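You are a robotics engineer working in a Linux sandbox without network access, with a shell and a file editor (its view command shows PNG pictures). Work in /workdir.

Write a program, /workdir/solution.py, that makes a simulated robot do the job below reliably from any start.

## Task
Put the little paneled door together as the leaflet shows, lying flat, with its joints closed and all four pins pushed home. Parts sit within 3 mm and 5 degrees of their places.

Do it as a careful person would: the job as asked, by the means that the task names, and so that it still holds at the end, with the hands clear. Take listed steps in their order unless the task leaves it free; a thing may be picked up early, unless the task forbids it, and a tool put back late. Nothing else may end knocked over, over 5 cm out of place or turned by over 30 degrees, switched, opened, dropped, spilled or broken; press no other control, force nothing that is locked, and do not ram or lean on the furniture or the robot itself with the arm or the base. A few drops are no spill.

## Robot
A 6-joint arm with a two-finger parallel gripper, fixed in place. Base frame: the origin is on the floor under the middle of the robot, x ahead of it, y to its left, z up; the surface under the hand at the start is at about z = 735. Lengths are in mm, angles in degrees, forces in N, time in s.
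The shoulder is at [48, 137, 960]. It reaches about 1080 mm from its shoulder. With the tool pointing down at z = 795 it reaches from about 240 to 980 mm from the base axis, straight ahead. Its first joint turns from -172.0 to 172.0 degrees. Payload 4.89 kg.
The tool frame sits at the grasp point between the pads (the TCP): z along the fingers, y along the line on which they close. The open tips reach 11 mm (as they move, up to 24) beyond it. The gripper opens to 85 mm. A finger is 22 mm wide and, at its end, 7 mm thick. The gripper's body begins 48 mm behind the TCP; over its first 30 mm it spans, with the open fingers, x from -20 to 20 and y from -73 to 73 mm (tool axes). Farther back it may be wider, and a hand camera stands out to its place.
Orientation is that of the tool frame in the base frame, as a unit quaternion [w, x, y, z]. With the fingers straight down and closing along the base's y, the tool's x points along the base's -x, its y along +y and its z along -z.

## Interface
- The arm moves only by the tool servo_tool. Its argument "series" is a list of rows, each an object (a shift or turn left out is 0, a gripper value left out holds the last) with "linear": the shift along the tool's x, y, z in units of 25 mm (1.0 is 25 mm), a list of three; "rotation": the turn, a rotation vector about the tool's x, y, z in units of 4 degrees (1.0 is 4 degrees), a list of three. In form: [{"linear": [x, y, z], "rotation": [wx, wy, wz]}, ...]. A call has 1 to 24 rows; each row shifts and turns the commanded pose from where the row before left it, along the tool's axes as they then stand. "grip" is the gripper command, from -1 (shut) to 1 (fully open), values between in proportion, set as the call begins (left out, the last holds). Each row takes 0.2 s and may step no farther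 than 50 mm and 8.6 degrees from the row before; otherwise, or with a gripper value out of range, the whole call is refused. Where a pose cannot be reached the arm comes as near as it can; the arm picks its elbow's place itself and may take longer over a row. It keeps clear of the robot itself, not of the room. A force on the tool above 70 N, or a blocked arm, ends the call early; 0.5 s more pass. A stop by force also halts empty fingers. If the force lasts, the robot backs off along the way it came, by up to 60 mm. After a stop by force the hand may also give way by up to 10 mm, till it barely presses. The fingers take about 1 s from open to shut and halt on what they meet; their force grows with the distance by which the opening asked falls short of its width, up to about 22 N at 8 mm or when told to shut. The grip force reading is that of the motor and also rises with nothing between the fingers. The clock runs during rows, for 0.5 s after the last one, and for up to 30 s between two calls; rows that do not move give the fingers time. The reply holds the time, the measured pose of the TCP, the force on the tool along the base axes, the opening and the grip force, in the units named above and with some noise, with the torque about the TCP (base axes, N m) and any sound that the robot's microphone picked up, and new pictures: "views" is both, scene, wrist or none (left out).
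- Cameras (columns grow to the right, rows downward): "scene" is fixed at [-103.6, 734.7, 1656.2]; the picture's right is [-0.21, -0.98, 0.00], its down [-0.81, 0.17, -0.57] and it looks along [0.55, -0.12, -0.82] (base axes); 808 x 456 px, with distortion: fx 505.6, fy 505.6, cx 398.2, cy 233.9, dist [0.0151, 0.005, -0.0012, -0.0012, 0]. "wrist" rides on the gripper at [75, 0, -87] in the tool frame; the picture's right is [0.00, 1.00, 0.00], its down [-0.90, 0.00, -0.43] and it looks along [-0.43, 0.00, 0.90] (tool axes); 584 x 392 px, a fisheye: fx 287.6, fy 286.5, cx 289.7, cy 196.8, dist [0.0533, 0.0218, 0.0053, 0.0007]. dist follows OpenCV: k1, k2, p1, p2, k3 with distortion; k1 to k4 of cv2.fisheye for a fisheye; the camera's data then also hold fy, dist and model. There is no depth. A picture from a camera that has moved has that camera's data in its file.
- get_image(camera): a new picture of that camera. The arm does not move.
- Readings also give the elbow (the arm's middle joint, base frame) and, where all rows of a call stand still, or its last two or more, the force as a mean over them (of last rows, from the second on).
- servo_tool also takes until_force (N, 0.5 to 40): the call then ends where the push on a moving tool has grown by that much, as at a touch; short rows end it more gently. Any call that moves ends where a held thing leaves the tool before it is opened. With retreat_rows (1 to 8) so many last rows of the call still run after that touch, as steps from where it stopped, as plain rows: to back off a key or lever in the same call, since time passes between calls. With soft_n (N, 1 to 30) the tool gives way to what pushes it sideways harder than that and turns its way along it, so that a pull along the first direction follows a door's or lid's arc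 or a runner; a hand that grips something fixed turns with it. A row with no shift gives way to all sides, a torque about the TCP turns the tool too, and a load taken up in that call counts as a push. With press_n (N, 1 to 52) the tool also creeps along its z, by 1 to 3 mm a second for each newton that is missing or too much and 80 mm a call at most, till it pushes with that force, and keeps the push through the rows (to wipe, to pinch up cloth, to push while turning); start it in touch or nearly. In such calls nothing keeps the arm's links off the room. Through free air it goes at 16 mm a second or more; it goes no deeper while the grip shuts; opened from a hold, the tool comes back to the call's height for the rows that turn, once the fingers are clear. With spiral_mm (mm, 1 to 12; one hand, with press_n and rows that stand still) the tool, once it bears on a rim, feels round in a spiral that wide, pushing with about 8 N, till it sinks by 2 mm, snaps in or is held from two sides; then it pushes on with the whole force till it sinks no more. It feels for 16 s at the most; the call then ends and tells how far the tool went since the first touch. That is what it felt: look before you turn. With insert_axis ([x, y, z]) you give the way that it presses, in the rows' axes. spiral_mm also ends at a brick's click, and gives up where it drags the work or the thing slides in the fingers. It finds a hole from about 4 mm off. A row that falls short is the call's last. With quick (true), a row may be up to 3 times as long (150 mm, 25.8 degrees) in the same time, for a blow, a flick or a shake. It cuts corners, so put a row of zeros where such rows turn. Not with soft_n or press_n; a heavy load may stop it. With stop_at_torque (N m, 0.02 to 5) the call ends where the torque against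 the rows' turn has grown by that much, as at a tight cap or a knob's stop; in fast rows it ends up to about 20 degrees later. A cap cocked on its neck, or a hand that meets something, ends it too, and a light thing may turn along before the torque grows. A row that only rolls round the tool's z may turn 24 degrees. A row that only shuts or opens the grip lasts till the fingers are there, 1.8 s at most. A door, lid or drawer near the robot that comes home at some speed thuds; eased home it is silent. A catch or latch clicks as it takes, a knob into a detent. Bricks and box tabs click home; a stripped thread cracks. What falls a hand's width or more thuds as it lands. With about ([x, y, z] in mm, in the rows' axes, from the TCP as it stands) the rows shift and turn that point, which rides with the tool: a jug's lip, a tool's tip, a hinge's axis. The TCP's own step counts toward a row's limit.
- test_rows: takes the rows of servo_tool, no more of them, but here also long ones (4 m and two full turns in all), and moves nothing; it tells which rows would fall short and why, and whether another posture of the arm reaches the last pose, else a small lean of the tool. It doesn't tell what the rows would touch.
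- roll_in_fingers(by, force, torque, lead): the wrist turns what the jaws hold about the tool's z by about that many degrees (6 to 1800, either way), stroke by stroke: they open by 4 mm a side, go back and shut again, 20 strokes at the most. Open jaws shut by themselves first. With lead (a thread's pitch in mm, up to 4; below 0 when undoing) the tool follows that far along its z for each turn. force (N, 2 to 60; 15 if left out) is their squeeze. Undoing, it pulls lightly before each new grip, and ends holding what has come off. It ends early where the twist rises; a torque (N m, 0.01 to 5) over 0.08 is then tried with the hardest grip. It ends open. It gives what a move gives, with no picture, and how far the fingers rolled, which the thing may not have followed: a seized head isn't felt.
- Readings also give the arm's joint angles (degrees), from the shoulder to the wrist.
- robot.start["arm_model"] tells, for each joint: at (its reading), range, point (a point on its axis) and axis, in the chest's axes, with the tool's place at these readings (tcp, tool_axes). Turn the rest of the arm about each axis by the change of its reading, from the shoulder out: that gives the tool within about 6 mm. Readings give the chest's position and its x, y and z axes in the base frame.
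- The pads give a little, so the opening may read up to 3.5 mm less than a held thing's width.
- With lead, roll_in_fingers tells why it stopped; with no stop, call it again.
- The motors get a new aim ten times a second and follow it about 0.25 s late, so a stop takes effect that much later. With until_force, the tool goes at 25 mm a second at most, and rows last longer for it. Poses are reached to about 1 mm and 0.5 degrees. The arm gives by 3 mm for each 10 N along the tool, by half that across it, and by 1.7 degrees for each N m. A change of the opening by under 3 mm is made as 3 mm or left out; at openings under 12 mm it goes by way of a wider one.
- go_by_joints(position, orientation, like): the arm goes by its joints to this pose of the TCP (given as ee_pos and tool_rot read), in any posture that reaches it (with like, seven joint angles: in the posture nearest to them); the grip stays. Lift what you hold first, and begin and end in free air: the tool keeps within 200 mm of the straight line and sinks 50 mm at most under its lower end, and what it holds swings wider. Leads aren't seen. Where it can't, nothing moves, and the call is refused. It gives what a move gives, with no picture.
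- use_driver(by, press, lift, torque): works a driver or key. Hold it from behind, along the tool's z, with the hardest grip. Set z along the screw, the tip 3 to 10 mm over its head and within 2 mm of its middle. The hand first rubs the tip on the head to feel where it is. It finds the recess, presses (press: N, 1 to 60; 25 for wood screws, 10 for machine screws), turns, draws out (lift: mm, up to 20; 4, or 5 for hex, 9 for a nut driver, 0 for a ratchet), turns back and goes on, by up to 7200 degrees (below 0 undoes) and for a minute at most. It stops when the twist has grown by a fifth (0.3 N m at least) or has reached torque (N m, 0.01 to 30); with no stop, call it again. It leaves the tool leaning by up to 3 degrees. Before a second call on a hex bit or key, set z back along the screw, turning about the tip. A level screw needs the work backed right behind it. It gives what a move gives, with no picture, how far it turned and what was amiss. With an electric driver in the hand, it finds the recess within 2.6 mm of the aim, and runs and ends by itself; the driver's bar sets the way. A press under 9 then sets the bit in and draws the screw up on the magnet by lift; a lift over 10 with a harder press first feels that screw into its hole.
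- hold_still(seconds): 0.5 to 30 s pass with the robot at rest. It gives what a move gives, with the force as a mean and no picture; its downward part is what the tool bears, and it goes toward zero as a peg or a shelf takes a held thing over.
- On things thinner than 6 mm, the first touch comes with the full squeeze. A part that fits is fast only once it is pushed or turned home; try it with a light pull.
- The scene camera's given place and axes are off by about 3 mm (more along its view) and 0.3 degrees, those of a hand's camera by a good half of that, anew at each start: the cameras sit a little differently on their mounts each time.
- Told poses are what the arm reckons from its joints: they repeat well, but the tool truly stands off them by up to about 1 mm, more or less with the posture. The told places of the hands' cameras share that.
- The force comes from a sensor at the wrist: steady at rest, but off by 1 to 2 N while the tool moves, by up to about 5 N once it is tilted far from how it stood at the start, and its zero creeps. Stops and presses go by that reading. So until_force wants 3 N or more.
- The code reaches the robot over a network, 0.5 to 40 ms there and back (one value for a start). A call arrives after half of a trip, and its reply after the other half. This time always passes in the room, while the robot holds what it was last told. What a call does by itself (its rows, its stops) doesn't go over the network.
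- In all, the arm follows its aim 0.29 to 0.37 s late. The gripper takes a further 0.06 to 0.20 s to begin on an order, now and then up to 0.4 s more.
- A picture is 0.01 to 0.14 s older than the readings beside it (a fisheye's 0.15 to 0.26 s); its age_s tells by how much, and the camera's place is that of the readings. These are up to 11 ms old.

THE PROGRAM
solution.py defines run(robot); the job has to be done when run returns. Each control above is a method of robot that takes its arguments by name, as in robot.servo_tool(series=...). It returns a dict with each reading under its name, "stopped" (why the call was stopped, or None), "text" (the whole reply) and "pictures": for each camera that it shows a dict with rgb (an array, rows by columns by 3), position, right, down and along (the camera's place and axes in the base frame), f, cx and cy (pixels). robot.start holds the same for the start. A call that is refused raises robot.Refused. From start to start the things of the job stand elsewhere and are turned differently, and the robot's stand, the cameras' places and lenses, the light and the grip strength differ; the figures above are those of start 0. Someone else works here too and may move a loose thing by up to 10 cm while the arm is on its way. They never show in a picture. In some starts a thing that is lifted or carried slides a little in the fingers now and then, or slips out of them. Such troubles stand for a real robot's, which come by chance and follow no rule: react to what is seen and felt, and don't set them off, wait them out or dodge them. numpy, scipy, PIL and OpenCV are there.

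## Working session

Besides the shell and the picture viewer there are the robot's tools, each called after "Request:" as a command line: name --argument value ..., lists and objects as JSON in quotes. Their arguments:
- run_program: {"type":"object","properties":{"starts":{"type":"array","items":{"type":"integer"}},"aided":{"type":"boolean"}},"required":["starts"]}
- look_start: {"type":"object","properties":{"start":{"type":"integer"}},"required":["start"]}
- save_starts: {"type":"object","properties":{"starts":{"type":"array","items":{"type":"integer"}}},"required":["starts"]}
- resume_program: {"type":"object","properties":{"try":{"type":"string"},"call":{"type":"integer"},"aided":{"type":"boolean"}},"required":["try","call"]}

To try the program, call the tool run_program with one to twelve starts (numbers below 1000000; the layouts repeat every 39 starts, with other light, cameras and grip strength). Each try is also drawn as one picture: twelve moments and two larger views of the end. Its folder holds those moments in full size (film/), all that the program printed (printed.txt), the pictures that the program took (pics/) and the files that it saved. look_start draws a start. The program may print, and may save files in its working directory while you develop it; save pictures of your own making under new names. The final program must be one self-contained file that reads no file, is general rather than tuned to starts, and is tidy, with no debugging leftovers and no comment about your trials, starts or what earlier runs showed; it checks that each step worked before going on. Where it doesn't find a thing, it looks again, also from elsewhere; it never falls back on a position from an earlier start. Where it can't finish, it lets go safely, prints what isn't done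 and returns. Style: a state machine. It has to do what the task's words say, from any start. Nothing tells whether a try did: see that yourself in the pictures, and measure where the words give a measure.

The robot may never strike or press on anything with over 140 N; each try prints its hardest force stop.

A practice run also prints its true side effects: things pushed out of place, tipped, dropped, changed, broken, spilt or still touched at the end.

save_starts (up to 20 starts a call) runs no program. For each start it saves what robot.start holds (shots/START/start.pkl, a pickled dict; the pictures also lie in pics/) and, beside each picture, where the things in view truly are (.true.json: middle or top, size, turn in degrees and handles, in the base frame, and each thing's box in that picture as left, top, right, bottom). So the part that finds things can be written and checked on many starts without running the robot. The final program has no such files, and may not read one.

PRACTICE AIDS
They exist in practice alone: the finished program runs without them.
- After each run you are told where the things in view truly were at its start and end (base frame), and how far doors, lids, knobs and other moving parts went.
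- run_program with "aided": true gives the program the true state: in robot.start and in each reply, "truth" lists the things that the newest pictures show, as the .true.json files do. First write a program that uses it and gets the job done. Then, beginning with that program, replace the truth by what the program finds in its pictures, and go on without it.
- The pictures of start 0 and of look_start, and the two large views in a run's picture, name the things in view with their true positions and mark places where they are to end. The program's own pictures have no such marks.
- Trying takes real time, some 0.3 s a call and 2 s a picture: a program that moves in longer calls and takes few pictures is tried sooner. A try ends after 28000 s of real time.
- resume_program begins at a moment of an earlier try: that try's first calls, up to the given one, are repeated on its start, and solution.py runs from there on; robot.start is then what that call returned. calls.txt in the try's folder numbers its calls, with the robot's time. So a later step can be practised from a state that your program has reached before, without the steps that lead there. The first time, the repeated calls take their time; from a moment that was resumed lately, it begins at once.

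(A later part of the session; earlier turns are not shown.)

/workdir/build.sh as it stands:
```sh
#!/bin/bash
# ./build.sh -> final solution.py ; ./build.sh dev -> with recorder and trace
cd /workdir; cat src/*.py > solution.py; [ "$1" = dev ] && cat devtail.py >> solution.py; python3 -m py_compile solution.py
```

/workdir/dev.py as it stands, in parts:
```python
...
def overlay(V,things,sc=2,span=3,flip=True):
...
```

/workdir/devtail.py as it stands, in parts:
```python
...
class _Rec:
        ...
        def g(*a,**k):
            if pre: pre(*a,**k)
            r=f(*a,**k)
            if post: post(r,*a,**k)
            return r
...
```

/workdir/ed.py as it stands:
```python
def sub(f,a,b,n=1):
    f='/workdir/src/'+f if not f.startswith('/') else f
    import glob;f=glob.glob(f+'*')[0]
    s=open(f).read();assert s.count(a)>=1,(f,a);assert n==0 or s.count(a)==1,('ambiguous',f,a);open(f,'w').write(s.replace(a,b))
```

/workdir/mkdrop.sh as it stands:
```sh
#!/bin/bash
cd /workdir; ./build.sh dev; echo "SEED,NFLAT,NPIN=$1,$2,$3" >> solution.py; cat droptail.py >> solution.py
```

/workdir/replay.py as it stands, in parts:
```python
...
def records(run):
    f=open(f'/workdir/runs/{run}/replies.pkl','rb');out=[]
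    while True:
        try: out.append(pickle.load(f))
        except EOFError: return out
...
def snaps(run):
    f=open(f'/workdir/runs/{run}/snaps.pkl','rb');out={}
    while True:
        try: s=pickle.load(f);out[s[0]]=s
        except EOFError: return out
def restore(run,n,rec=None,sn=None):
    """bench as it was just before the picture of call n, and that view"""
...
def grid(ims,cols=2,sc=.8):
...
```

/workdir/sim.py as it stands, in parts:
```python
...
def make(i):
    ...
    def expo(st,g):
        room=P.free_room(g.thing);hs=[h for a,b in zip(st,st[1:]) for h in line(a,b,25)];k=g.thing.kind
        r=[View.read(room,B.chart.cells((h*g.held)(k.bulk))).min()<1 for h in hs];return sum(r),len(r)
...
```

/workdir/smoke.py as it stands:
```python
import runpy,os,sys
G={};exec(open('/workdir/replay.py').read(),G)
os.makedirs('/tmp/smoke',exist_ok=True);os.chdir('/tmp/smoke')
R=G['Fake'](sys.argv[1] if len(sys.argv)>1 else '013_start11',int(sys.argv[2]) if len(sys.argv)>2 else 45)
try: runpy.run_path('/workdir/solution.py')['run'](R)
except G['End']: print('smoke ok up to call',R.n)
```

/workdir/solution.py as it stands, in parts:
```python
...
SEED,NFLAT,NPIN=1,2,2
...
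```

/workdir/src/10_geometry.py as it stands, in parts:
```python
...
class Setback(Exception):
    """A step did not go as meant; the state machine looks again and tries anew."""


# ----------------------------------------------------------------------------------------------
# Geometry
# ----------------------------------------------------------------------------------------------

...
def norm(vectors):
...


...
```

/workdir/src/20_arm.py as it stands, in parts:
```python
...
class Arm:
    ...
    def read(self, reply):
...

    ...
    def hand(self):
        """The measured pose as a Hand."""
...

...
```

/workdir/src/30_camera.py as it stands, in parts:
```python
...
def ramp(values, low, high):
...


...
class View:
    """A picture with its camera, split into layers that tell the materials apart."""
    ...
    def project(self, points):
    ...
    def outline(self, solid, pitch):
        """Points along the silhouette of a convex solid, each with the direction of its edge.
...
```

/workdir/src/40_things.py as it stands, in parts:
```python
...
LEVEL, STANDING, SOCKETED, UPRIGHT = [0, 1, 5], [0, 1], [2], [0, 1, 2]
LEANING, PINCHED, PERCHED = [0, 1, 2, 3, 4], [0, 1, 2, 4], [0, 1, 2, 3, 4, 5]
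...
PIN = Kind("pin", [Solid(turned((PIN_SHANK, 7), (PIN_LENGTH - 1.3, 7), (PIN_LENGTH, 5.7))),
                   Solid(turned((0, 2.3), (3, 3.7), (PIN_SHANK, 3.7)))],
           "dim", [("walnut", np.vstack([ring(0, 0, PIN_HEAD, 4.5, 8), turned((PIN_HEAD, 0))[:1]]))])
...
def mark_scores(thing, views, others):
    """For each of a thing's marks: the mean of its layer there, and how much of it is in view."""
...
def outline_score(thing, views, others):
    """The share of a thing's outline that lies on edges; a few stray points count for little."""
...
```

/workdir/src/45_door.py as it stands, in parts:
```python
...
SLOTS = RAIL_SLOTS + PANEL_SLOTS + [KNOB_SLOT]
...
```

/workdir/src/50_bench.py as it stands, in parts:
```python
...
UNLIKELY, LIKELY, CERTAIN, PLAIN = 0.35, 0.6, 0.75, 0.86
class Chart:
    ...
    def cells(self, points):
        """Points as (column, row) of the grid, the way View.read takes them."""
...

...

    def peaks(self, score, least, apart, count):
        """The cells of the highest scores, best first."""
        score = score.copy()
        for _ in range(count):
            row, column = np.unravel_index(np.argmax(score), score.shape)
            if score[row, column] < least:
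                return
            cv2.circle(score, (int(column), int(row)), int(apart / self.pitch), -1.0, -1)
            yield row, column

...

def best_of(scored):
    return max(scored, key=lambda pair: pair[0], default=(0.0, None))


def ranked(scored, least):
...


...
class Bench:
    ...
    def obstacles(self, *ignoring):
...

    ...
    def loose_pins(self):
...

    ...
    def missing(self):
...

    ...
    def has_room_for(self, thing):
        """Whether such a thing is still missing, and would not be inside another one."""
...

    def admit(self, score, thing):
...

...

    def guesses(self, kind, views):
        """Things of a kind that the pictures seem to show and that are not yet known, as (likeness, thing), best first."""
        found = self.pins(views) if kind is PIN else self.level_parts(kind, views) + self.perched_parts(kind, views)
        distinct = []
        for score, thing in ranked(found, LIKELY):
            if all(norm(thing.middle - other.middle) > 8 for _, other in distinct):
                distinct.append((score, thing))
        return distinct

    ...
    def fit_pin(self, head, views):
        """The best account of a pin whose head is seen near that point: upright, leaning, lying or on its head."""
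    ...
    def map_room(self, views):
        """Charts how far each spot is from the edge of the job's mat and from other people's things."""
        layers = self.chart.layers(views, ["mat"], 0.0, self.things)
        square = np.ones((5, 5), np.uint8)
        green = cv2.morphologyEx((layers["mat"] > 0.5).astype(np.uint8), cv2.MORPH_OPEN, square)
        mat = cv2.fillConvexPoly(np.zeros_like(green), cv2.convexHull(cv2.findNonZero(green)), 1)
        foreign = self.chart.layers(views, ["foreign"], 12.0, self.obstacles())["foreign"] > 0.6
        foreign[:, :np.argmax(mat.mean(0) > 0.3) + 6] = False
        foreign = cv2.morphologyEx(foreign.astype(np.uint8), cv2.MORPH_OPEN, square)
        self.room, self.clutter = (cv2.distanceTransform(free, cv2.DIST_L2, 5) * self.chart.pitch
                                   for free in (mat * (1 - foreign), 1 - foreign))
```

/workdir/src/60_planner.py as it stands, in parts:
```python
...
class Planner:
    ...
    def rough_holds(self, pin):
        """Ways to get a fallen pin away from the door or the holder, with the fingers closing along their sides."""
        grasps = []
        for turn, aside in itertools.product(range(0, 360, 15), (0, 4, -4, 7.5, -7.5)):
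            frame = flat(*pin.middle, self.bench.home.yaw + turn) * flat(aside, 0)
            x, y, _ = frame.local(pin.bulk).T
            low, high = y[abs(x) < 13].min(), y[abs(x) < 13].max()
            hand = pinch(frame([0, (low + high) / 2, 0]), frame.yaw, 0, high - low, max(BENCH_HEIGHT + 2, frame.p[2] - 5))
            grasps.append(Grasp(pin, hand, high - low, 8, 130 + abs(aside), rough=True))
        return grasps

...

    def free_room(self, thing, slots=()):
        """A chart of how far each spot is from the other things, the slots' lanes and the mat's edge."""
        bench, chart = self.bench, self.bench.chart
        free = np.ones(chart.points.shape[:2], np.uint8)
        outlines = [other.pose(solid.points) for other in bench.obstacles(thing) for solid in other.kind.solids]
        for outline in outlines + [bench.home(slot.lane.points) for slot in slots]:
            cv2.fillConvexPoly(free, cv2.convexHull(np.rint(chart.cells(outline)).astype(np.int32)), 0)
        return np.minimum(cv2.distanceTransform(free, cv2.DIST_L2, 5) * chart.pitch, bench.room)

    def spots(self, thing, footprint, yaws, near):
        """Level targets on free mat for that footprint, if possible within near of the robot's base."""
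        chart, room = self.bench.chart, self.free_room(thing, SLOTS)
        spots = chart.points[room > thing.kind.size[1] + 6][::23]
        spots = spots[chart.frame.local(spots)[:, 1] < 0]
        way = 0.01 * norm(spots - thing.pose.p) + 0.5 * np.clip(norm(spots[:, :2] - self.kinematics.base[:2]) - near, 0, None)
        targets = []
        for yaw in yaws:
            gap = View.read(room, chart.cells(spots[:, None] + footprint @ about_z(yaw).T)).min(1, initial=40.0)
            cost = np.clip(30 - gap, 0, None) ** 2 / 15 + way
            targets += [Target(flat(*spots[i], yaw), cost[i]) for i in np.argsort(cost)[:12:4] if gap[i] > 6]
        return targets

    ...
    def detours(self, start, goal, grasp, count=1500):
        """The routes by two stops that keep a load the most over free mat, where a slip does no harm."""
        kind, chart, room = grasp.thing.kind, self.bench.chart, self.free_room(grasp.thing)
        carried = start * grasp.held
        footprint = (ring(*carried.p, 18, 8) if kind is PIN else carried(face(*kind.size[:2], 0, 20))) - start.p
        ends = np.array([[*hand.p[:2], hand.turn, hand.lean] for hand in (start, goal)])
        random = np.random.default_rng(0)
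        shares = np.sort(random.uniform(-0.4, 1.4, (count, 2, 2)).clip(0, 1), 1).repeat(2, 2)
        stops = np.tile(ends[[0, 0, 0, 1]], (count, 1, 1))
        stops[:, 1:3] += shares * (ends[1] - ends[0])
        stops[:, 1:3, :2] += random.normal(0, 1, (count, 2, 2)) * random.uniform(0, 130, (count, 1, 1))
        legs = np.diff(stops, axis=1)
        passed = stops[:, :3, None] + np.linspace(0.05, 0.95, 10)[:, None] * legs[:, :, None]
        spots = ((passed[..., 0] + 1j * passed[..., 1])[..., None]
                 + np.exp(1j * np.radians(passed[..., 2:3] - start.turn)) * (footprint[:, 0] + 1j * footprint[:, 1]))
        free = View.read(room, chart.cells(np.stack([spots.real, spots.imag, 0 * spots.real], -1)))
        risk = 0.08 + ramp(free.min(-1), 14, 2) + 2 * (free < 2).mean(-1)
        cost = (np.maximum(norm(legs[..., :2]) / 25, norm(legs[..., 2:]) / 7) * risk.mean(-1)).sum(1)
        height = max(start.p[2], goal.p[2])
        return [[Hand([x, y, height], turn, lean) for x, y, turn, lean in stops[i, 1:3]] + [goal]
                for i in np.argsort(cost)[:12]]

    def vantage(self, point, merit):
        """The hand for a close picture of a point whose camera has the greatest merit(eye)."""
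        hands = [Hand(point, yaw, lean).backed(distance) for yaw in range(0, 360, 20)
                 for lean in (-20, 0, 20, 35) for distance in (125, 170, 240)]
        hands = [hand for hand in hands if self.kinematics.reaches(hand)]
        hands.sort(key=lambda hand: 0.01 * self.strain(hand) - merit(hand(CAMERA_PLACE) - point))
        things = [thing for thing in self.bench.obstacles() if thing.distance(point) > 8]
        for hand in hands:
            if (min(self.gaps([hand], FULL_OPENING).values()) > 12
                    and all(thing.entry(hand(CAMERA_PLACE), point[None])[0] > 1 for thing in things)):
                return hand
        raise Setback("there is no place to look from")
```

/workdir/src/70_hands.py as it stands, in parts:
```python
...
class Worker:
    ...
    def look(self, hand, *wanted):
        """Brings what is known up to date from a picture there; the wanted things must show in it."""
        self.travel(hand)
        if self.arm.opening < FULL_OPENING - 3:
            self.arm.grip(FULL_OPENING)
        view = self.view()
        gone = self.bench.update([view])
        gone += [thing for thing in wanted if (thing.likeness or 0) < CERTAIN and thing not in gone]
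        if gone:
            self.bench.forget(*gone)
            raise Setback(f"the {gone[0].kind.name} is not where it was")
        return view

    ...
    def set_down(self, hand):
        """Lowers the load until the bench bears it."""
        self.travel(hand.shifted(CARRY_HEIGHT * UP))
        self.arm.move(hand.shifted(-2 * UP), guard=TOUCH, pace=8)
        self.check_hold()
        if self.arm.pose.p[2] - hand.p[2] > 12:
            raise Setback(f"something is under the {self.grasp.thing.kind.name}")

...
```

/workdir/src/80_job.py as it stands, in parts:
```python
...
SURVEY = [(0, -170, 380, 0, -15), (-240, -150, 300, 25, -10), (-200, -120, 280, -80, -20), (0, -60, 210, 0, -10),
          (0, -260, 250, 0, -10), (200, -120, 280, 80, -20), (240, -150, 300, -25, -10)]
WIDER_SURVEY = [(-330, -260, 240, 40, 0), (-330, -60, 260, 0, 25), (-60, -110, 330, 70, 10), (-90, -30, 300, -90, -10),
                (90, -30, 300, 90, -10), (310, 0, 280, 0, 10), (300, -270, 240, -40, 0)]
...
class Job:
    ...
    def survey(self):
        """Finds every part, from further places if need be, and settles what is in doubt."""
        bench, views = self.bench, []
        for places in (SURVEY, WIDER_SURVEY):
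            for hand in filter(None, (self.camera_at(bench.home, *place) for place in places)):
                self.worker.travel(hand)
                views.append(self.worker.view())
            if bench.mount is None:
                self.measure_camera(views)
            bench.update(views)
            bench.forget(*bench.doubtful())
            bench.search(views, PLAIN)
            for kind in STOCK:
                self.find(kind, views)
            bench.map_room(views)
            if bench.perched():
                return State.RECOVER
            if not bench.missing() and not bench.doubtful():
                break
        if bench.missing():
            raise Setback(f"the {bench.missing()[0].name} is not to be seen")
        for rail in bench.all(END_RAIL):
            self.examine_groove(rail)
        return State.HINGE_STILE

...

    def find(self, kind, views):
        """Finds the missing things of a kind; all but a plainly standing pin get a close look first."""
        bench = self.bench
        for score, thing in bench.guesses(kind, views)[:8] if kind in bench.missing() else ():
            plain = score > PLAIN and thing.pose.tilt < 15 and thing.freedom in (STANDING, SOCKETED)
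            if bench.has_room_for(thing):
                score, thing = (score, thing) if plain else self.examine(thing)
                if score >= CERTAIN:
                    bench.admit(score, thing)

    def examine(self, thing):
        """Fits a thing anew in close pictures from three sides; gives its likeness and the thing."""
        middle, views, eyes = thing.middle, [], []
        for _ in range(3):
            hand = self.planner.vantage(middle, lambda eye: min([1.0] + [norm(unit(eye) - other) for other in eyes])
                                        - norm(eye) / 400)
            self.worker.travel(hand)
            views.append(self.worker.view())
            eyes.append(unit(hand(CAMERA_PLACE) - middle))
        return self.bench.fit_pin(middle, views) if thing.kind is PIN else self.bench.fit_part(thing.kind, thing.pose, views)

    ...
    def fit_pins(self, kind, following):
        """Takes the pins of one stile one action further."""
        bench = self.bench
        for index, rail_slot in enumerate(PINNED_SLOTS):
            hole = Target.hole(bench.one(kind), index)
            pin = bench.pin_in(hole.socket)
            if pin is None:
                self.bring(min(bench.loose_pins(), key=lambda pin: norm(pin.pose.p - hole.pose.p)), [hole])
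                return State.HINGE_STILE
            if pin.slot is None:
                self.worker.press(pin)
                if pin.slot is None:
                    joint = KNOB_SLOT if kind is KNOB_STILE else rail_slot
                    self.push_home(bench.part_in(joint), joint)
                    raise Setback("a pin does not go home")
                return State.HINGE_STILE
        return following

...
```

Request:
run_program --starts '[2,14,3,5]' --aided true

```text
start 2: the program ran to its end; ended at 1274 s after 355 calls; force stops 0; side effects: none; picture: runs/019_start2/film.png
truly, at the start (base frame, mm): knob stile middle [420.0, 489.0, 756.0], turned -134.0 degrees; drilled end rail middle [426.0, 669.0, 746.0], turned 124.0 degrees; drilled end rail middle [749.0, 278.0, 746.0], turned 124.0 degrees; double-grooved rail middle [666.0, 418.0, 746.0], turned -61.0 degrees; raised panel middle [355.0, 830.0, 746.0], turned 50.0 degrees; raised panel middle [495.0, 324.0, 746.0], turned 44.0 degrees; walnut pin middle [364.0, 525.0, 751.0], turned -73.0 degrees; walnut pin middle [543.0, 470.0, 751.0], turned 33.0 degrees; walnut pin middle [283.0, 485.0, 751.0], turned 132.0 degrees; walnut pin middle [280.0, 786.0, 751.0], turned 65.0 degrees; turned spacer middle [688.0, 116.0, 755.0], turned -51.0 degrees; turned spacer middle [721.0, 51.0, 755.0], turned -51.0 degrees; large drill bushing middle [772.0, 159.0, 757.0], turned -51.0 degrees; small drill bushing middle [799.0, 126.0, 757.0], turned -51.0 degrees; bushing holder middle [803.0, 157.0, 748.0], turned -51.0 degrees; medium drill bushing middle [794.0, 203.0, 757.0], turned -51.0 degrees
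truly, at the end (base frame, mm): knob stile middle [592.0, 457.0, 771.0], turned -108.0 degrees; drilled end rail middle [426.0, 669.0, 746.0], turned 124.0 degrees; drilled end rail middle [749.0, 278.0, 746.0], turned 124.0 degrees; double-grooved rail middle [666.0, 418.0, 746.0], turned -61.0 degrees; raised panel middle [355.0, 830.0, 746.0], turned 50.0 degrees; raised panel middle [495.0, 324.0, 746.0], turned 44.0 degrees; walnut pin middle [364.0, 525.0, 751.0], turned -73.0 degrees; walnut pin middle [477.0, 484.0, 742.0], turned 78.0 degrees; walnut pin middle [283.0, 485.0, 751.0], turned 132.0 degrees; walnut pin middle [280.0, 786.0, 751.0], turned 65.0 degrees; turned spacer middle [688.0, 116.0, 755.0], turned -51.0 degrees; large drill bushing middle [772.0, 159.0, 757.0], turned -51.0 degrees; turned spacer middle [721.0, 51.0, 755.0], turned -51.0 degrees; medium drill bushing middle [794.0, 203.0, 757.0], turned -51.0 degrees; small drill bushing middle [799.0, 126.0, 757.0], turned -51.0 degrees; bushing holder middle [803.0, 157.0, 748.0], turned -51.0 degrees
truly, parts that move: brown mailer right inner wall turns from 90 (shut) to 0 (open) degrees: -0 at the start, -0 to -0 on the way, -0 at the end; brown mailer right outer wall turns from 90 (shut) to 0 (open) degrees: -0 at the start, -0 to -0 on the way, -0 at the end; brown mailer right front ear turns from 90 (shut) to 0 (open) degrees: -0 at the start, -0 to -0 on the way, -0 at the end; brown mailer right wall top turns from 90 (shut) to 0 (open) degrees: -0 at the start, -0 to -0 on the way, -0 at the end; brown mailer right lid wing turns from 90 (shut) to 0 (open) degrees: 0 at the start, 0 to 0 on the way, 0 at the end
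While fitting the three rails: the knob stile is not in the fingers.
While finding the parts: the knob stile is not to be seen.
While finding the parts: the knob stile is not to be seen.
While finding the parts: the knob stile is not to be seen.
While finding the parts: the knob stile is not to be seen.
While finding the parts: the knob stile is not to be seen.
While finding the parts: the knob stile is not to be seen.
While finding the parts: the knob stile is not to be seen.
While finding the parts: the knob stile is not to be seen.
While finding the parts: the knob stile is not to be seen.
While finding the parts: the knob stile is not to be seen.
While finding the parts: the knob stile is not to be seen.
Not done: middle rail, end rail, end rail, panel, panel, knob stile, pin, pin, pin, pin

start 14: the program ran to its end; ended at 1302 s after 499 calls; force stops 0; side effects: none; picture: runs/019_start14/film.png
truly, at the start (base frame, mm): knob stile middle [574.0, 420.0, 756.0], turned -154.0 degrees; drilled end rail middle [491.0, 887.0, 746.0], turned -59.0 degrees; drilled end rail middle [844.0, 304.0, 746.0], turned 139.0 degrees; double-grooved rail middle [766.0, 421.0, 746.0], turned -76.0 degrees; raised panel middle [506.0, 701.0, 746.0], turned -174.0 degrees; raised panel middle [716.0, 230.0, 746.0], turned -44.0 degrees; walnut pin middle [380.0, 493.0, 751.0], turned -113.0 degrees; walnut pin middle [421.0, 767.0, 751.0], turned 48.0 degrees; walnut pin middle [328.0, 740.0, 751.0], turned -5.0 degrees; walnut pin middle [388.0, 731.0, 751.0], turned 151.0 degrees; pin holder middle [374.0, 639.0, 750.0], turned -51.0 degrees
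truly, at the end (base frame, mm): knob stile middle [660.0, 353.0, 756.0], turned -157.0 degrees; drilled end rail middle [491.0, 887.0, 746.0], turned -59.0 degrees; drilled end rail middle [844.0, 304.0, 746.0], turned 139.0 degrees; double-grooved rail middle [634.0, 571.0, 746.0], turned -52.0 degrees; raised panel middle [506.0, 701.0, 746.0], turned -174.0 degrees; raised panel middle [716.0, 230.0, 746.0], turned -44.0 degrees; walnut pin middle [380.0, 493.0, 751.0], turned -113.0 degrees; walnut pin middle [462.0, 719.0, 742.0], turned -11.0 degrees; walnut pin middle [328.0, 740.0, 751.0], turned -5.0 degrees; walnut pin middle [335.0, 777.0, 741.0], turned -171.0 degrees; pin holder middle [375.0, 639.0, 750.0], turned -52.0 degrees; hinge stile middle [685.0, 611.0, 746.0], turned -52.0 degrees; leaflet middle [805.0, 732.0, 868.0], turned -52.0 degrees; cherry sample middle [289.0, 891.0, 743.0], turned -55.0 degrees; oak sample middle [339.0, 988.0, 743.0], turned -46.0 degrees; brown mailer right inner wall middle [195.0, 939.0, 736.0], turned to -0.0 degrees (shut 90.0, open 0.0)
truly, parts that move: brown mailer right inner wall turns from 90 (shut) to 0 (open) degrees: -0 at the start, -0 to -0 on the way, -0 at the end; brown mailer right wall top turns from 90 (shut) to 0 (open) degrees: -0 at the start, -0 to -0 on the way, -0 at the end; brown mailer right outer wall turns from 90 (shut) to 0 (open) degrees: -0 at the start, -0 to -0 on the way, -0 at the end; brown mailer right back ear turns from 90 (shut) to 0 (open) degrees: 0 at the start, 0 to 0 on the way, 0 at the end; brown mailer right front ear turns from 90 (shut) to 0 (open) degrees: -0 at the start, -0 to -0 on the way, -0 at the end; brown mailer right lid wing turns from 90 (shut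) to 0 (open) degrees: 0 at the start, 0 to 0 on the way, 0 at the end
While fitting the three rails: the knob stile is not in the fingers.
While finding the parts: there is no place to look from.
While finding the parts: there is no place to look from.
While finding the parts: the pin is not to be seen.
While finding the parts: there is no place to look from.
While finding the parts: the pin is not to be seen.
While finding the parts: there is no place to look from.
While finding the parts: there is no place to look from.
While finding the parts: there is no place to look from.
While finding the parts: there is no place to look from.
While finding the parts: the pin is not to be seen.
While finding the parts: the pin is not to be seen.
Not done: end rail, end rail, panel, panel, knob stile, pin, pin, pin, pin

start 3: the program ran to its end; ended at 874 s after 387 calls; force stops 0; side effects: none; picture: runs/019_start3/film.png
truly, at the start (base frame, mm): knob stile middle [325.0, 470.0, 756.0], turned 122.0 degrees; drilled end rail middle [296.0, 696.0, 746.0], turned -141.0 degrees; drilled end rail middle [658.0, 412.0, 746.0], turned 133.0 degrees; double-grooved rail middle [585.0, 467.0, 746.0], turned 159.0 degrees; raised panel middle [204.0, 839.0, 746.0], turned -152.0 degrees; raised panel middle [449.0, 536.0, 746.0], turned 130.0 degrees; walnut pin middle [346.0, 762.0, 751.0], turned 27.0 degrees; walnut pin middle [257.0, 638.0, 751.0], turned 42.0 degrees; walnut pin middle [39.0, 753.0, 751.0], turned -151.0 degrees; walnut pin middle [62.0, 778.0, 751.0], turned 86.0 degrees; turned spacer middle [582.0, 222.0, 755.0], turned -51.0 degrees; turned spacer middle [615.0, 157.0, 755.0], turned -51.0 degrees; large drill bushing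 middle [666.0, 265.0, 757.0], turned -51.0 degrees; medium drill bushing middle [688.0, 309.0, 757.0], turned -51.0 degrees; small drill bushing middle [693.0, 233.0, 757.0], turned -51.0 degrees; bushing holder middle [697.0, 263.0, 748.0], turned -51.0 degrees
truly, at the end (base frame, mm): knob stile middle [325.0, 470.0, 756.0], turned 122.0 degrees; drilled end rail middle [477.0, 571.0, 746.0], turned 128.0 degrees; drilled end rail middle [365.0, 712.0, 746.0], turned -51.0 degrees; double-grooved rail middle [422.0, 642.0, 746.0], turned 128.0 degrees; raised panel middle [204.0, 839.0, 746.0], turned -152.0 degrees; raised panel middle [551.0, 470.0, 746.0], turned 129.0 degrees; walnut pin middle [368.0, 908.0, 742.0], turned 46.0 degrees; walnut pin middle [525.0, 608.0, 753.0], turned 106.0 degrees; walnut pin middle [39.0, 753.0, 751.0], turned -151.0 degrees; walnut pin middle [62.0, 778.0, 751.0], turned 86.0 degrees; medium drill bushing middle [688.0, 309.0, 757.0], turned -51.0 degrees; large drill bushing middle [666.0, 265.0, 757.0], turned -51.0 degrees; turned spacer middle [582.0, 222.0, 755.0], turned -51.0 degrees; small drill bushing middle [714.0, 276.0, 757.0], turned -51.0 degrees; bushing holder middle [697.0, 263.0, 748.0], turned -51.0 degrees; small drill bushing middle [693.0, 233.0, 757.0], turned -51.0 degrees
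truly, parts that move: brown mailer right inner wall turns from 90 (shut) to 0 (open) degrees: -0 at the start, -0 to -0 on the way, -0 at the end
While fitting the three rails: the middle rail is not in the fingers.
While fitting the three rails: the panel is not in the fingers.
While fitting the three rails: the pin is not in the fingers.
While pinning the hinge side: the pin is not in the fingers.
While pinning the hinge side: there is no way to move the pin.
While pinning the hinge side: there is no way to move the pin.
While pinning the hinge side: there is no way to move the pin.
While pinning the hinge side: there is no way to move the pin.
While pinning the hinge side: there is no way to move the pin.
While pinning the hinge side: there is no way to move the pin.
While pinning the hinge side: there is no way to move the pin.
While pinning the hinge side: there is no way to move the pin.
Not done: panel, panel, knob stile, pin, pin, pin

start 5: the program ran to its end; ended at 1147 s after 406 calls; force stops 0; side effects: door pin2 on the floor; picture: runs/019_start5/film.png
truly, at the start (base frame, mm): knob stile middle [246.0, 524.0, 756.0], turned -67.0 degrees; drilled end rail middle [279.0, 783.0, 746.0], turned 160.0 degrees; drilled end rail middle [554.0, 406.0, 746.0], turned 130.0 degrees; double-grooved rail middle [415.0, 550.0, 746.0], turned -140.0 degrees; raised panel middle [210.0, 916.0, 746.0], turned 95.0 degrees; raised panel middle [416.0, 412.0, 746.0], turned -175.0 degrees; walnut pin middle [325.0, 672.0, 751.0], turned -112.0 degrees; walnut pin middle [84.0, 757.0, 751.0], turned 11.0 degrees; walnut pin middle [280.0, 671.0, 751.0], turned 147.0 degrees; walnut pin middle [111.0, 811.0, 751.0], turned 32.0 degrees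; pin holder middle [127.0, 675.0, 750.0], turned -51.0 degrees
truly, at the end (base frame, mm): knob stile middle [246.0, 524.0, 756.0], turned -67.0 degrees; drilled end rail middle [279.0, 783.0, 746.0], turned 160.0 degrees; drilled end rail middle [554.0, 406.0, 746.0], turned 130.0 degrees; raised panel middle [210.0, 916.0, 746.0], turned 95.0 degrees; raised panel middle [416.0, 412.0, 746.0], turned -175.0 degrees; walnut pin middle [-533.0, 1210.0, 6.0], turned -105.0 degrees; turned spacer middle [546.0, 187.0, 755.0], turned -51.0 degrees; large drill bushing middle [631.0, 230.0, 757.0], turned -51.0 degrees; turned spacer middle [580.0, 121.0, 755.0], turned -51.0 degrees; medium drill bushing middle [652.0, 274.0, 757.0], turned -51.0 degrees; small drill bushing middle [657.0, 197.0, 757.0], turned -51.0 degrees; bushing holder middle [661.0, 227.0, 748.0], turned -51.0 degrees; small drill bushing middle [679.0, 241.0, 757.0], turned -52.0 degrees; medium drill bushing middle [705.0, 208.0, 757.0], turned -51.0 degrees; guide bar middle [699.0, -45.0, 745.0], turned -53.0 degrees; jig bed middle [793.0, 29.0, 790.0], turned -51.0 degrees
truly, parts that move: brown mailer right inner wall turns from 90 (shut) to 0 (open) degrees: -0 at the start, -0 to -0 on the way, -0 at the end; brown mailer right wall top turns from 90 (shut) to 0 (open) degrees: -0 at the start, -0 to -0 on the way, -0 at the end; brown mailer right outer wall turns from 90 (shut) to 0 (open) degrees: -0 at the start, -0 to -0 on the way, -0 at the end; brown mailer right back ear turns from 90 (shut) to 0 (open) degrees: 0 at the start, 0 to 0 on the way, 0 at the end; brown mailer right front ear turns from 90 (shut) to 0 (open) degrees: -0 at the start, -0 to -0 on the way,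 -0 at the end; brown mailer right lid wing turns from 90 (shut) to 0 (open) degrees: 0 at the start, 0 to 0 on the way, 0 at the end
While fitting the three rails: the middle rail is not in the fingers.
While finding the parts: the pin is not to be seen.
While finding the parts: the pin is not to be seen.
While finding the parts: the pin is not to be seen.
While finding the parts: the pin is not to be seen.
While finding the parts: the pin is not to be seen.
While finding the parts: the pin is not to be seen.
While finding the parts: the pin is not to be seen.
While finding the parts: the pin is not to be seen.
While finding the parts: the pin is not to be seen.
While finding the parts: the pin is not to be seen.
While finding the parts: the pin is not to be seen.
Not done: middle rail, end rail, end rail, panel, panel, knob stile, pin, pin, pin, pin
```

```bash
cd /workdir; ./tr.sh 019_start2 019_start14 019_start3 019_start5
```

```text
== 019_start2
ca:kno 
[27 DROP knob stile on pin [ 75. -78.]]
[27 SETBACK the knob stile is not in the fingers @ ['bring', 'carry', 'lifted', 'check_hold']]
[43 GONE pin(61.5,-93.4,z0.0,t0) L0.00 err[52.9,44.3,z3.0]]
 ex:pin 
[50 examined 0.90 pin(-3.5,-147.0,z7.0,t90) L- err[-12.1,-9.4,z10.0]]
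[65 SETBACK the knob stile is not to be seen @ ['run', 'survey']]
[94 SETBACK the knob stile is not to be seen @ ['run', 'survey']]
[123 SETBACK the knob stile is not to be seen @ ['run', 'survey']]
[152 SETBACK the knob stile is not to be seen @ ['run', 'survey']]
[181 SETBACK the knob stile is not to be seen @ ['run', 'survey']]
[210 SETBACK the knob stile is not to be seen @ ['run', 'survey']]
[239 SETBACK the knob stile is not to be seen @ ['run', 'survey']]
[268 SETBACK the knob stile is not to be seen @ ['run', 'survey']]
[297 SETBACK the knob stile is not to be seen @ ['run', 'survey']]
[326 SETBACK the knob stile is not to be seen @ ['run', 'survey']]
[355 SETBACK the knob stile is not to be seen @ ['run', 'survey']]
[355 END]

== 019_start14
ca:mid sl:mid ca:kno 
[50 DROP knob stile on pin [-275. -147.]]
[50 SETBACK the knob stile is not in the fingers @ ['bring', 'carry', 'lifted', 'check_hold']]
[66 GONE pin(-278.3,-158.4,z0.0,t0) L0.00 err[44.2,41.7,z0.0] pin(-285.8,-109.3,z0.0,t0) L0.17 err[-63.0,-1.3,z0.0]]
 ex:kno 
[73 examined 0.99 knob stile(-257.6,-128.0,-76.4d,PERCHED z19 t10) L- err[1.7,-2.9,0.0d]]
 ex:pin 
[80 examined 0.73 pin(-233.9,-94.5,z6.2,t88) L- err[-11.0,13.5,z6.2]]
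 ex:pin 
[87 examined 0.89 pin(-363.0,-173.3,z3.4,t80) L- err[-15.8,-1.7,z8.4]]
 ex:pin 
[87 SETBACK there is no place to look from @ ['survey', 'find', 'examine', 'vantage']]
 ex:pin 
[108 examined 0.69 pin(-234.1,-94.6,z6.0,t88) L- err[-11.2,13.4,z6.0]]
 ex:pin 
[108 SETBACK there is no place to look from @ ['survey', 'find', 'examine', 'vantage']]
 ex:pin 
[129 examined 0.69 pin(-234.0,-94.6,z6.6,t89) L- err[-11.1,13.4,z6.6]]
 ex:pin 
[135 examined 0.25 pin(-488.1,-116.9,z2.9,t44) L-]
 ca:kno/-8 ex:pin 
[168 examined 0.75 pin(-234.0,-94.5,z6.7,t89) L- err[-11.1,13.5,z6.7]]
 ex:pin 
[174 examined 0.28 pin(-450.3,-154.2,z3.1,t82) L- err[-103.1,17.4,z8.1]]
 ex:pin 
[180 examined 0.34 pin(-497.6,-112.8,z6.8,t82) L-]
 ex:pin 
[202 examined 0.73 pin(-234.3,-94.7,z6.6,t89) L- err[-11.4,13.4,z6.6]]
 ex:pin 
[209 examined 0.46 pin(-216.1,-122.5,z3.7,t84) L- err[6.7,-14.5,z3.7]]
[209 SETBACK the pin is not to be seen @ ['run', 'survey']]
 ex:pin 
[231 examined 0.73 pin(-234.2,-94.8,z6.0,t88) L- err[-11.3,13.2,z6.0]]
 ex:pin 
[237 examined 0.29 pin(-453.7,-153.7,z2.9,t81) L- err[-106.5,17.9,z7.9]]
 ex:pin 
[243 examined 0.30 pin(-506.1,-120.7,z5.5,t81) L-]
 ex:pin 
[243 SETBACK there is no place to look from @ ['survey', 'find', 'examine', 'vantage']]
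 ex:pin 
[265 examined 0.73 pin(-234.1,-94.4,z6.4,t88) L- err[-11.2,13.6,z6.4]]
 ex:pin 
[287 examined 0.74 pin(-234.2,-94.6,z6.0,t87) L- err[-11.3,13.5,z6.0]]
[287 SETBACK the pin is not to be seen @ ['run', 'survey']]
 ex:pin 
[309 examined 0.72 pin(-234.4,-94.6,z6.1,t87) L- err[-11.5,13.4,z6.1]]
 ex:pin 
[309 SETBACK there is no place to look from @ ['survey', 'find', 'examine', 'vantage']]
 ex:pin 
[330 examined 0.75 pin(-234.1,-94.5,z6.1,t88) L- err[-11.2,13.6,z6.1]]
 ex:pin 
[336 examined 0.26 pin(-452.5,-154.1,z3.1,t81) L- err[-105.3,17.5,z8.1]]
 ex:pin 
[336 SETBACK there is no place to look from @ ['survey', 'find', 'examine', 'vantage']]
 ex:pin 
[358 examined 0.64 pin(-235.2,-94.7,z5.4,t84) L- err[-12.3,13.3,z5.4]]
 ex:pin 
[364 examined 0.28 pin(-499.2,-118.6,z3.5,t76) L-]
 ex:pin 
[364 SETBACK there is no place to look from @ ['survey', 'find', 'examine', 'vantage']]
 ex:pin 
[386 examined 0.74 pin(-234.3,-94.8,z6.4,t89) L- err[-11.4,13.2,z6.4]]
 ex:pin 
[392 examined 0.28 pin(-499.4,-119.6,z4.1,t78) L-]
 ex:pin 
[392 SETBACK there is no place to look from @ ['survey', 'find', 'examine', 'vantage']]
 ex:pin 
[414 examined 0.73 pin(-234.4,-94.9,z6.3,t89) L- err[-11.5,13.1,z6.3]]
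 ex:pin 
[420 examined 0.31 pin(-445.0,-154.6,z3.1,t82) L- err[-97.9,17.0,z8.1]]
 ex:pin 
[426 examined 0.47 pin(-336.1,80.8,z-1.4,t38) L-]
 ex:pin 
[448 examined 0.73 pin(-234.1,-94.6,z6.3,t89) L- err[-11.2,13.5,z6.3]]
[448 SETBACK the pin is not to be seen @ ['run', 'survey']]
 ex:pin 
[470 examined 0.74 pin(-234.2,-94.8,z6.3,t89) L- err[-11.3,13.2,z6.3]]
 ex:pin 
[476 examined 0.32 pin(-499.7,-118.8,z4.2,t77) L-]
 ex:pin 
[498 examined 0.73 pin(-234.2,-94.4,z6.4,t88) L- err[-11.3,13.6,z6.4]]
[498 SETBACK the pin is not to be seen @ ['run', 'survey']]
[499 END]

== 019_start3
ca:mid 
[29 DROP middle rail on hinge stile [ 85. -15.]]
[29 SETBACK the middle rail is not in the fingers @ ['bring', 'carry', 'lifted', 'check_hold']]
 ex:mid 
[52 examined 1.00 middle rail(81.5,-20.1,98.9d,PERCHED z22 t2) L- err[-1.2,0.6,0.4d]]
 ca:mid ca:mid sl:mid ca:pan 
[109 DROP panel on pin [-129.  -60.]]
[109 SETBACK the panel is not in the fingers @ ['bring', 'carry', 'lifted', 'check_hold']]
[125 GONE pin(-141.3,-48.4,z0.0,t0) L0.00]
 ex:pan 
[132 examined 0.86 panel(-151.2,-58.3,126.2d,PERCHED z6 t16) L- err[-3.2,-1.2,-0.3d]]
 ex:pin 
[139 examined 0.84 pin(-258.6,57.1,z6.5,t89) L- err[-17.5,-1.8,z8.5]]
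 ca:pan [147 stop [-0.1, 0.6, 12.0]] ca:end sl:end pl:pin 
[197 DROP pin on pin holder [-170. -178.]]
[197 SETBACK the pin is not in the fingers @ ['bring', 'plug', 'lifted', 'check_hold']]
 ca:end sl:end pl:pin 
[246 DROP pin on knob stile [ 104. -239.]]
[246 SETBACK the pin is not in the fingers @ ['bring', 'plug', 'lifted', 'check_hold']]
 ex:pin 
[269 examined 0.91 pin(103.7,-238.3,z22.1,t0) L- err[-1.0,0.6,z0.1]]
 pl:pin pr:pin 
[289 SETBACK there is no way to move the pin @ ['fit_pins', 'bring', 'park', 'bring']]
[303 SETBACK there is no way to move the pin @ ['fit_pins', 'bring', 'park', 'bring']]
[317 SETBACK there is no way to move the pin @ ['fit_pins', 'bring', 'park', 'bring']]
[331 SETBACK there is no way to move the pin @ ['fit_pins', 'bring', 'park', 'bring']]
[345 SETBACK there is no way to move the pin @ ['fit_pins', 'bring', 'park', 'bring']]
[359 SETBACK there is no way to move the pin @ ['fit_pins', 'bring', 'park', 'bring']]
[373 SETBACK there is no way to move the pin @ ['fit_pins', 'bring', 'park', 'bring']]
[387 SETBACK there is no way to move the pin @ ['fit_pins', 'bring', 'park', 'bring']]
[387 END]

== 019_start5
ca:mid 
[25 DROP middle rail on pin [-301. -207.]]
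[25 SETBACK the middle rail is not in the fingers @ ['bring', 'carry', 'lifted', 'check_hold']]
[41 GONE pin(-305.6,-207.9,z0.0,t0) L0.00 err[35.6,-88.8,z1.0] pin(-331.4,-152.8,z0.0,t0) L0.00 err[9.8,-33.8,z1.0]]
 ex:pin 
[47 examined 0.80 pin(-346.9,-133.6,z6.3,t88) L- err[-5.7,-14.5,z7.3]]
 ex:pin 
[53 examined 0.29 pin(-464.5,-129.1,z0.0,t0) L-]
[68 SETBACK the pin is not to be seen @ ['run', 'survey']]
 ex:pin 
[88 examined 0.22 pin(-471.3,-149.1,z33.0,t180) L-]
[103 SETBACK the pin is not to be seen @ ['run', 'survey']]
 ex:pin 
[123 examined 0.29 pin(-469.0,-128.5,z0.0,t0) L-]
[138 SETBACK the pin is not to be seen @ ['run', 'survey']]
 ex:pin 
[158 examined 0.26 pin(-468.8,-128.5,z0.0,t0) L-]
[173 SETBACK the pin is not to be seen @ ['run', 'survey']]
 ex:pin 
[193 examined 0.30 pin(-487.6,-148.5,z33.0,t180) L-]
 ex:pin 
[199 examined 0.26 pin(-467.8,-129.2,z0.0,t0) L-]
[214 SETBACK the pin is not to be seen @ ['run', 'survey']]
[243 SETBACK the pin is not to be seen @ ['run', 'survey']]
 ex:pin 
[263 examined 0.33 pin(-463.0,-114.3,z5.7,t40) L-]
[278 SETBACK the pin is not to be seen @ ['run', 'survey']]
[307 SETBACK the pin is not to be seen @ ['run', 'survey']]
[336 SETBACK the pin is not to be seen @ ['run', 'survey']]
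 ex:pin 
[356 examined 0.26 pin(-469.3,-128.6,z0.0,t0) L-]
 ex:pin 
[362 examined 0.25 pin(-475.9,-148.5,z33.0,t180) L-]
[377 SETBACK the pin is not to be seen @ ['run', 'survey']]
[406 SETBACK the pin is not to be seen @ ['run', 'survey']]
[406 END]
```

```bash
cd /workdir; export OMP_NUM_THREADS=1 OPENBLAS_NUM_THREADS=1; cat > e4.py <<'E'
exec(open('replay.py').read())
ims=[]
def crop(V,im,p,r=110,sc=2):
    c=np.array(im.shape[1::-1])-V.project(p)*sc;return cv2.getRectSubPix(im,(2*r*2,2*r*2),tuple(map(float,c)))
run='019_start2';rec=records(run);sn=snaps(run)
for n in [n for n in sn if 30<n<66]:
    B,V=restore(run,n,rec,sn);p=np.array([592,457,771.])
    if norm(V.frame.p-p)<270 and len(ims)<3: ims.append(crop(V,overlay(V,[]).copy(),p))
print([t for t in V.truth if t['name']=='knob stile'])
run='019_start14';rec=records(run);sn=snaps(run);ns=[n for n in sn if 196<n<=202];print(ns)
Vs=[restore(run,n,rec,sn)[1] for n in ns];B,_=restore(run,ns[0],rec,sn)
s,pin=B.fit_pin(B.home([-223,-108,7]),Vs);print(s,[ (round(outline_score(pin,[V],B.things),2),mark_scores(pin,[V],B.things)) for V in Vs])
for V in Vs: ims.append(crop(V,overlay(V,[pin],6).copy(),pin.middle,110,6))
grid(ims,3,1)
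E
python3 e4.py
```

```text
[{'name': 'knob stile', 'centre': [592.0, 457.0, 771.0], 'size': [220.0, 40.0, 43.0], 'yaw': -108.0, 'tilt': 85, 'foot_top_z': [735.0, 806.0]}]
[197, 199, 202]
0.2898550724637681 [(np.float64(0.44), [(np.float64(0.6666666666666666), np.float64(1.0))]), (np.float64(0.44), [(np.float64(0.0076199546456336975), np.float64(1.0))]), (np.float64(0.22), [(np.float64(0.0), np.float64(1.0))])]
```

View /workdir/v/a.png

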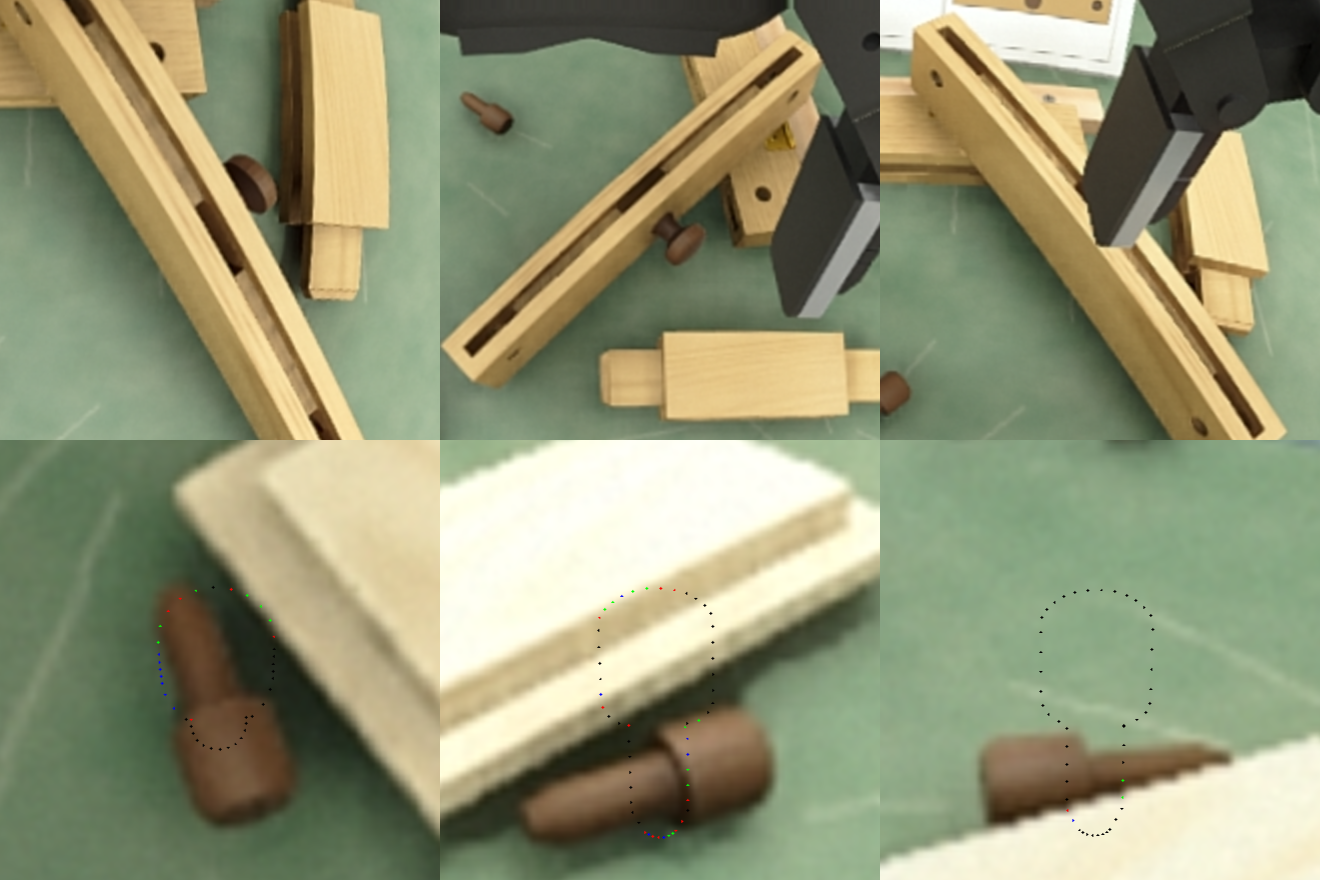

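```bash
cd /workdir; export OMP_NUM_THREADS=1 OPENBLAS_NUM_THREADS=1; cat > e3.py <<'E'
exec(open('ed.py').read())
sub('60','''    def free_room(self, thing, slots=()):
        """A chart of how far each spot is from the other things, the slots' lanes and the mat's edge."""''','''    def free_room(self, things, slots=()):
        """A chart of how far each spot is from the things, the slots' lanes and the mat's edge."""''')
sub('60','[other.pose(solid.points) for other in bench.obstacles(thing) for solid in other.kind.solids]','[thing.pose(solid.points) for thing in things for solid in thing.kind.solids]')
sub('60','self.free_room(thing, SLOTS)','self.free_room(self.bench.obstacles(thing), SLOTS)')
sub('60','''        """The routes by two stops that keep a load the most over free mat, where a slip does no harm."""
        kind, chart, room = grasp.thing.kind, self.bench.chart, self.free_room(grasp.thing)
''','''        """The routes by two stops that keep a load the most over free mat, and above all off standing pins."""
        kind, chart, others = grasp.thing.kind, self.bench.chart, self.bench.obstacles(grasp.thing)
        pins = [thing for thing in others if thing.freedom is STANDING and kind is not PIN]
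''')
sub('60','''        free = View.read(room, chart.cells(np.stack([spots.real, spots.imag, 0 * spots.real], -1)))
        risk = 0.08 + ramp(free.min(-1), 14, 2) + 2 * (free < 2).mean(-1)
''','''        cells = chart.cells(np.stack([spots.real, spots.imag, 0 * spots.real], -1))
        free, from_pins = (View.read(self.free_room(things), cells) for things in (others, pins))
        risk = 0.08 + ramp(free.min(-1), 14, 2) + 2 * (free < 2).mean(-1) + 3 * ramp(from_pins.min(-1), 20, 8)
''')
sub('60','''"""Ways to get a fallen pin away from the door or the holder, with the fingers closing along their sides."""''','''"""Ways to take a fallen pin that cannot be taken squarely: from beside the door, or from far off."""''')
sub('60','for turn, aside in itertools.product(range(0, 360, 15), (0, 4, -4, 7.5, -7.5)):','for turn, (aside, lean) in itertools.product(range(0, 360, 15), ways):')
sub('60','''        grasps = []
        for turn, (aside''','''        grasps, ways = [], [(aside, 0) for aside in (0, 4, -4, 7.5, -7.5)] + [(0, lean) for lean in (16, 32, -32)]
        for turn, (aside''')
sub('60','frame.yaw, 0, high - low, max','frame.yaw, lean, high - low, max')
sub('70','''self.arm.pose.p[2] - hand.p[2] > 12:''','''self.arm.pose.p[2] - hand.p[2] > (25 if self.grasp.thing.freedom is PERCHED else 12):''')
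sub('70','if (thing.likeness or 0) < CERTAIN and thing not in gone]','if not credible(thing.likeness, thing) and thing not in gone]')
sub('50','''def best_of(''','''def credible(score, thing):
    """Whether a close look has borne a thing out; a dark pin in a shadow shows less of its outline."""
    return (score or 0.0) >= (LIKELY if thing.kind is PIN else CERTAIN)


def best_of(''')
sub('50','def guesses(self, kind, views):','def guesses(self, kind, views, least):')
sub('50','in ranked(found, LIKELY):','in ranked(found, least):')
sub('50','return distinct','return distinct[:8]')
sub('80','for places in (SURVEY, WIDER_SURVEY):','for places, least in ((SURVEY, LIKELY), (WIDER_SURVEY, UNLIKELY)):')
sub('80','self.find(kind, views)','self.find(kind, views, least)')
sub('80','''        if bench.missing():
            raise''','''        if set(bench.missing()) - {PIN}:
            raise''')
s=open('src/80_job.py').read()
a=s.index('    def find(self');b=s.index('    def examine(self')
s=s[:a]+'''    def find(self, kind, views, least):
        """Follows up the guesses at missing things of a kind; all but a plainly upright pin get a close look."""
        bench = self.bench
        for score, thing in bench.guesses(kind, views, least) if kind in bench.missing() else ():
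            plain = score > PLAIN and thing.pose.tilt < 15 and thing.freedom in (STANDING, SOCKETED)
            if bench.has_room_for(thing):
                with contextlib.suppress(NoVantage):
                    score, thing = (score, thing) if plain else self.examine(thing)
                    if credible(score, thing):
                        bench.admit(score, thing)

'''+s[b:]
open('src/80_job.py','w').write(s)
sub('60','raise Setback("there is no place to look from")','raise NoVantage("there is no place to look from")')
sub('10','''tries anew."""
''','''tries anew."""


class NoVantage(Setback):
    """The hand's camera cannot get a view of a spot."""
''')
sub('80','''            if pin is None:
''','''            if pin is None and not bench.loose_pins():
                raise Setback("a pin is not to be seen")
            if pin is None:
''')
s=open('sim.py').read();s=s.replace("P.free_room(g.thing)","P.free_room(B.obstacles(g.thing))");open('sim.py','w').write(s)
E
python3 e3.py; ./build.sh dev; python3 smoke.py 018_start3 30; (python3 sim.py 0 1 2 3 > /tmp/a.txt &  python3 sim.py 10 14 22 37 > /tmp/b.txt; wait); cat /tmp/a.txt /tmp/b.txt
```

```text
smoke ok up to call 30
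0  26s end P:pin mid P:kno end pin pin/8 pan P:pin RAKE70/32 pan/8 kno pin pin [[45.0, 77.0, 16.0, 104.0, 1.0], [24.0, 62.0, 15.0, 97.0, 0.0]]
1  25s end P:pin mid end pin pin/8 P:kno pan pan kno pin pin [[15.0, 73.0, 9.0, 85.0, 1.0], [32.0, 62.0, 13.0, 96.0, 0.0]]
2  32s P:kno mid P:pin end P:pin end pin pin pan pan kno pin pin [[30.0, 98.0, 24.0, 123.0, 1.0], [32.0, 70.0, 17.0, 108.0, 0.0]]
3  31s mid P:pan end P:pin P:pin end pin pin P:kno pan pan kno pin pin [[41.0, 84.0, 20.0, 108.0, 1.0], [31.0, 67.0, 21.0, 94.0, 0.0]]
10  28s P:pin end P:pin mid P:kno end pin pin pan RAKE70/32 pan kno pin pin [[43.0, 100.0, 15.0, 123.0, 1.0], [31.0, 69.0, 14.0, 112.0, 0.0]]
14  18s mid P:kno end P:pan end/24 pin pin pan pan kno pin pin [[31.0, 78.0, 26.0, 89.0, 1.0], [23.0, 49.0, 10.0, 71.0, 0.0]]
22  24s P:kno mid end P:pin end pin/40>-1 pin pan pan kno pin pin [[34.0, 100.0, 7.0, 121.0, 1.0], [23.0, 36.0, 18.0, 52.0, 0.0]]
37  18s P:pan end mid end pin pin P:kno pan pan kno pin/-32>49 pin [[26.0, 111.0, 6.0, 137.0, 1.0], [19.0, 56.0, 11.0, 66.0, 0.0]]/workdir/src/60_planner.py:205: RuntimeWarning: overflow encountered in multiply
  return np.minimum(cv2.distanceTransform(free, cv2.DIST_L2, 5) * chart.pitch, bench.room)
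/workdir/src/60_planner.py:205: RuntimeWarning: overflow encountered in multiply
  return np.minimum(cv2.distanceTransform(free, cv2.DIST_L2, 5) * chart.pitch, bench.room)
```

```bash
cd /workdir; export OMP_NUM_THREADS=1 OPENBLAS_NUM_THREADS=1; cat > e3.py <<'E'
exec(open('ed.py').read())
sub('50','''    def peaks(self''','''    def distances(self, free):
        """How far each cell is from the nearest one that is not free."""
        return np.minimum(cv2.distanceTransform(free, cv2.DIST_L2, 5), 500) * self.pitch

    def peaks(self''')
sub('50','''        self.room, self.clutter = (cv2.distanceTransform(free, cv2.DIST_L2, 5) * self.chart.pitch
                                   for free in (mat * (1 - foreign), 1 - foreign))''','''        self.room, self.clutter = self.chart.distances(mat * (1 - foreign)), self.chart.distances(1 - foreign)''')
sub('60','np.minimum(cv2.distanceTransform(free, cv2.DIST_L2, 5) * chart.pitch, bench.room)','np.minimum(chart.distances(free), bench.room)')
E
python3 e3.py; ./build.sh dev; python3 smoke.py 018_start3 30
```

```text
smoke ok up to call 30
```

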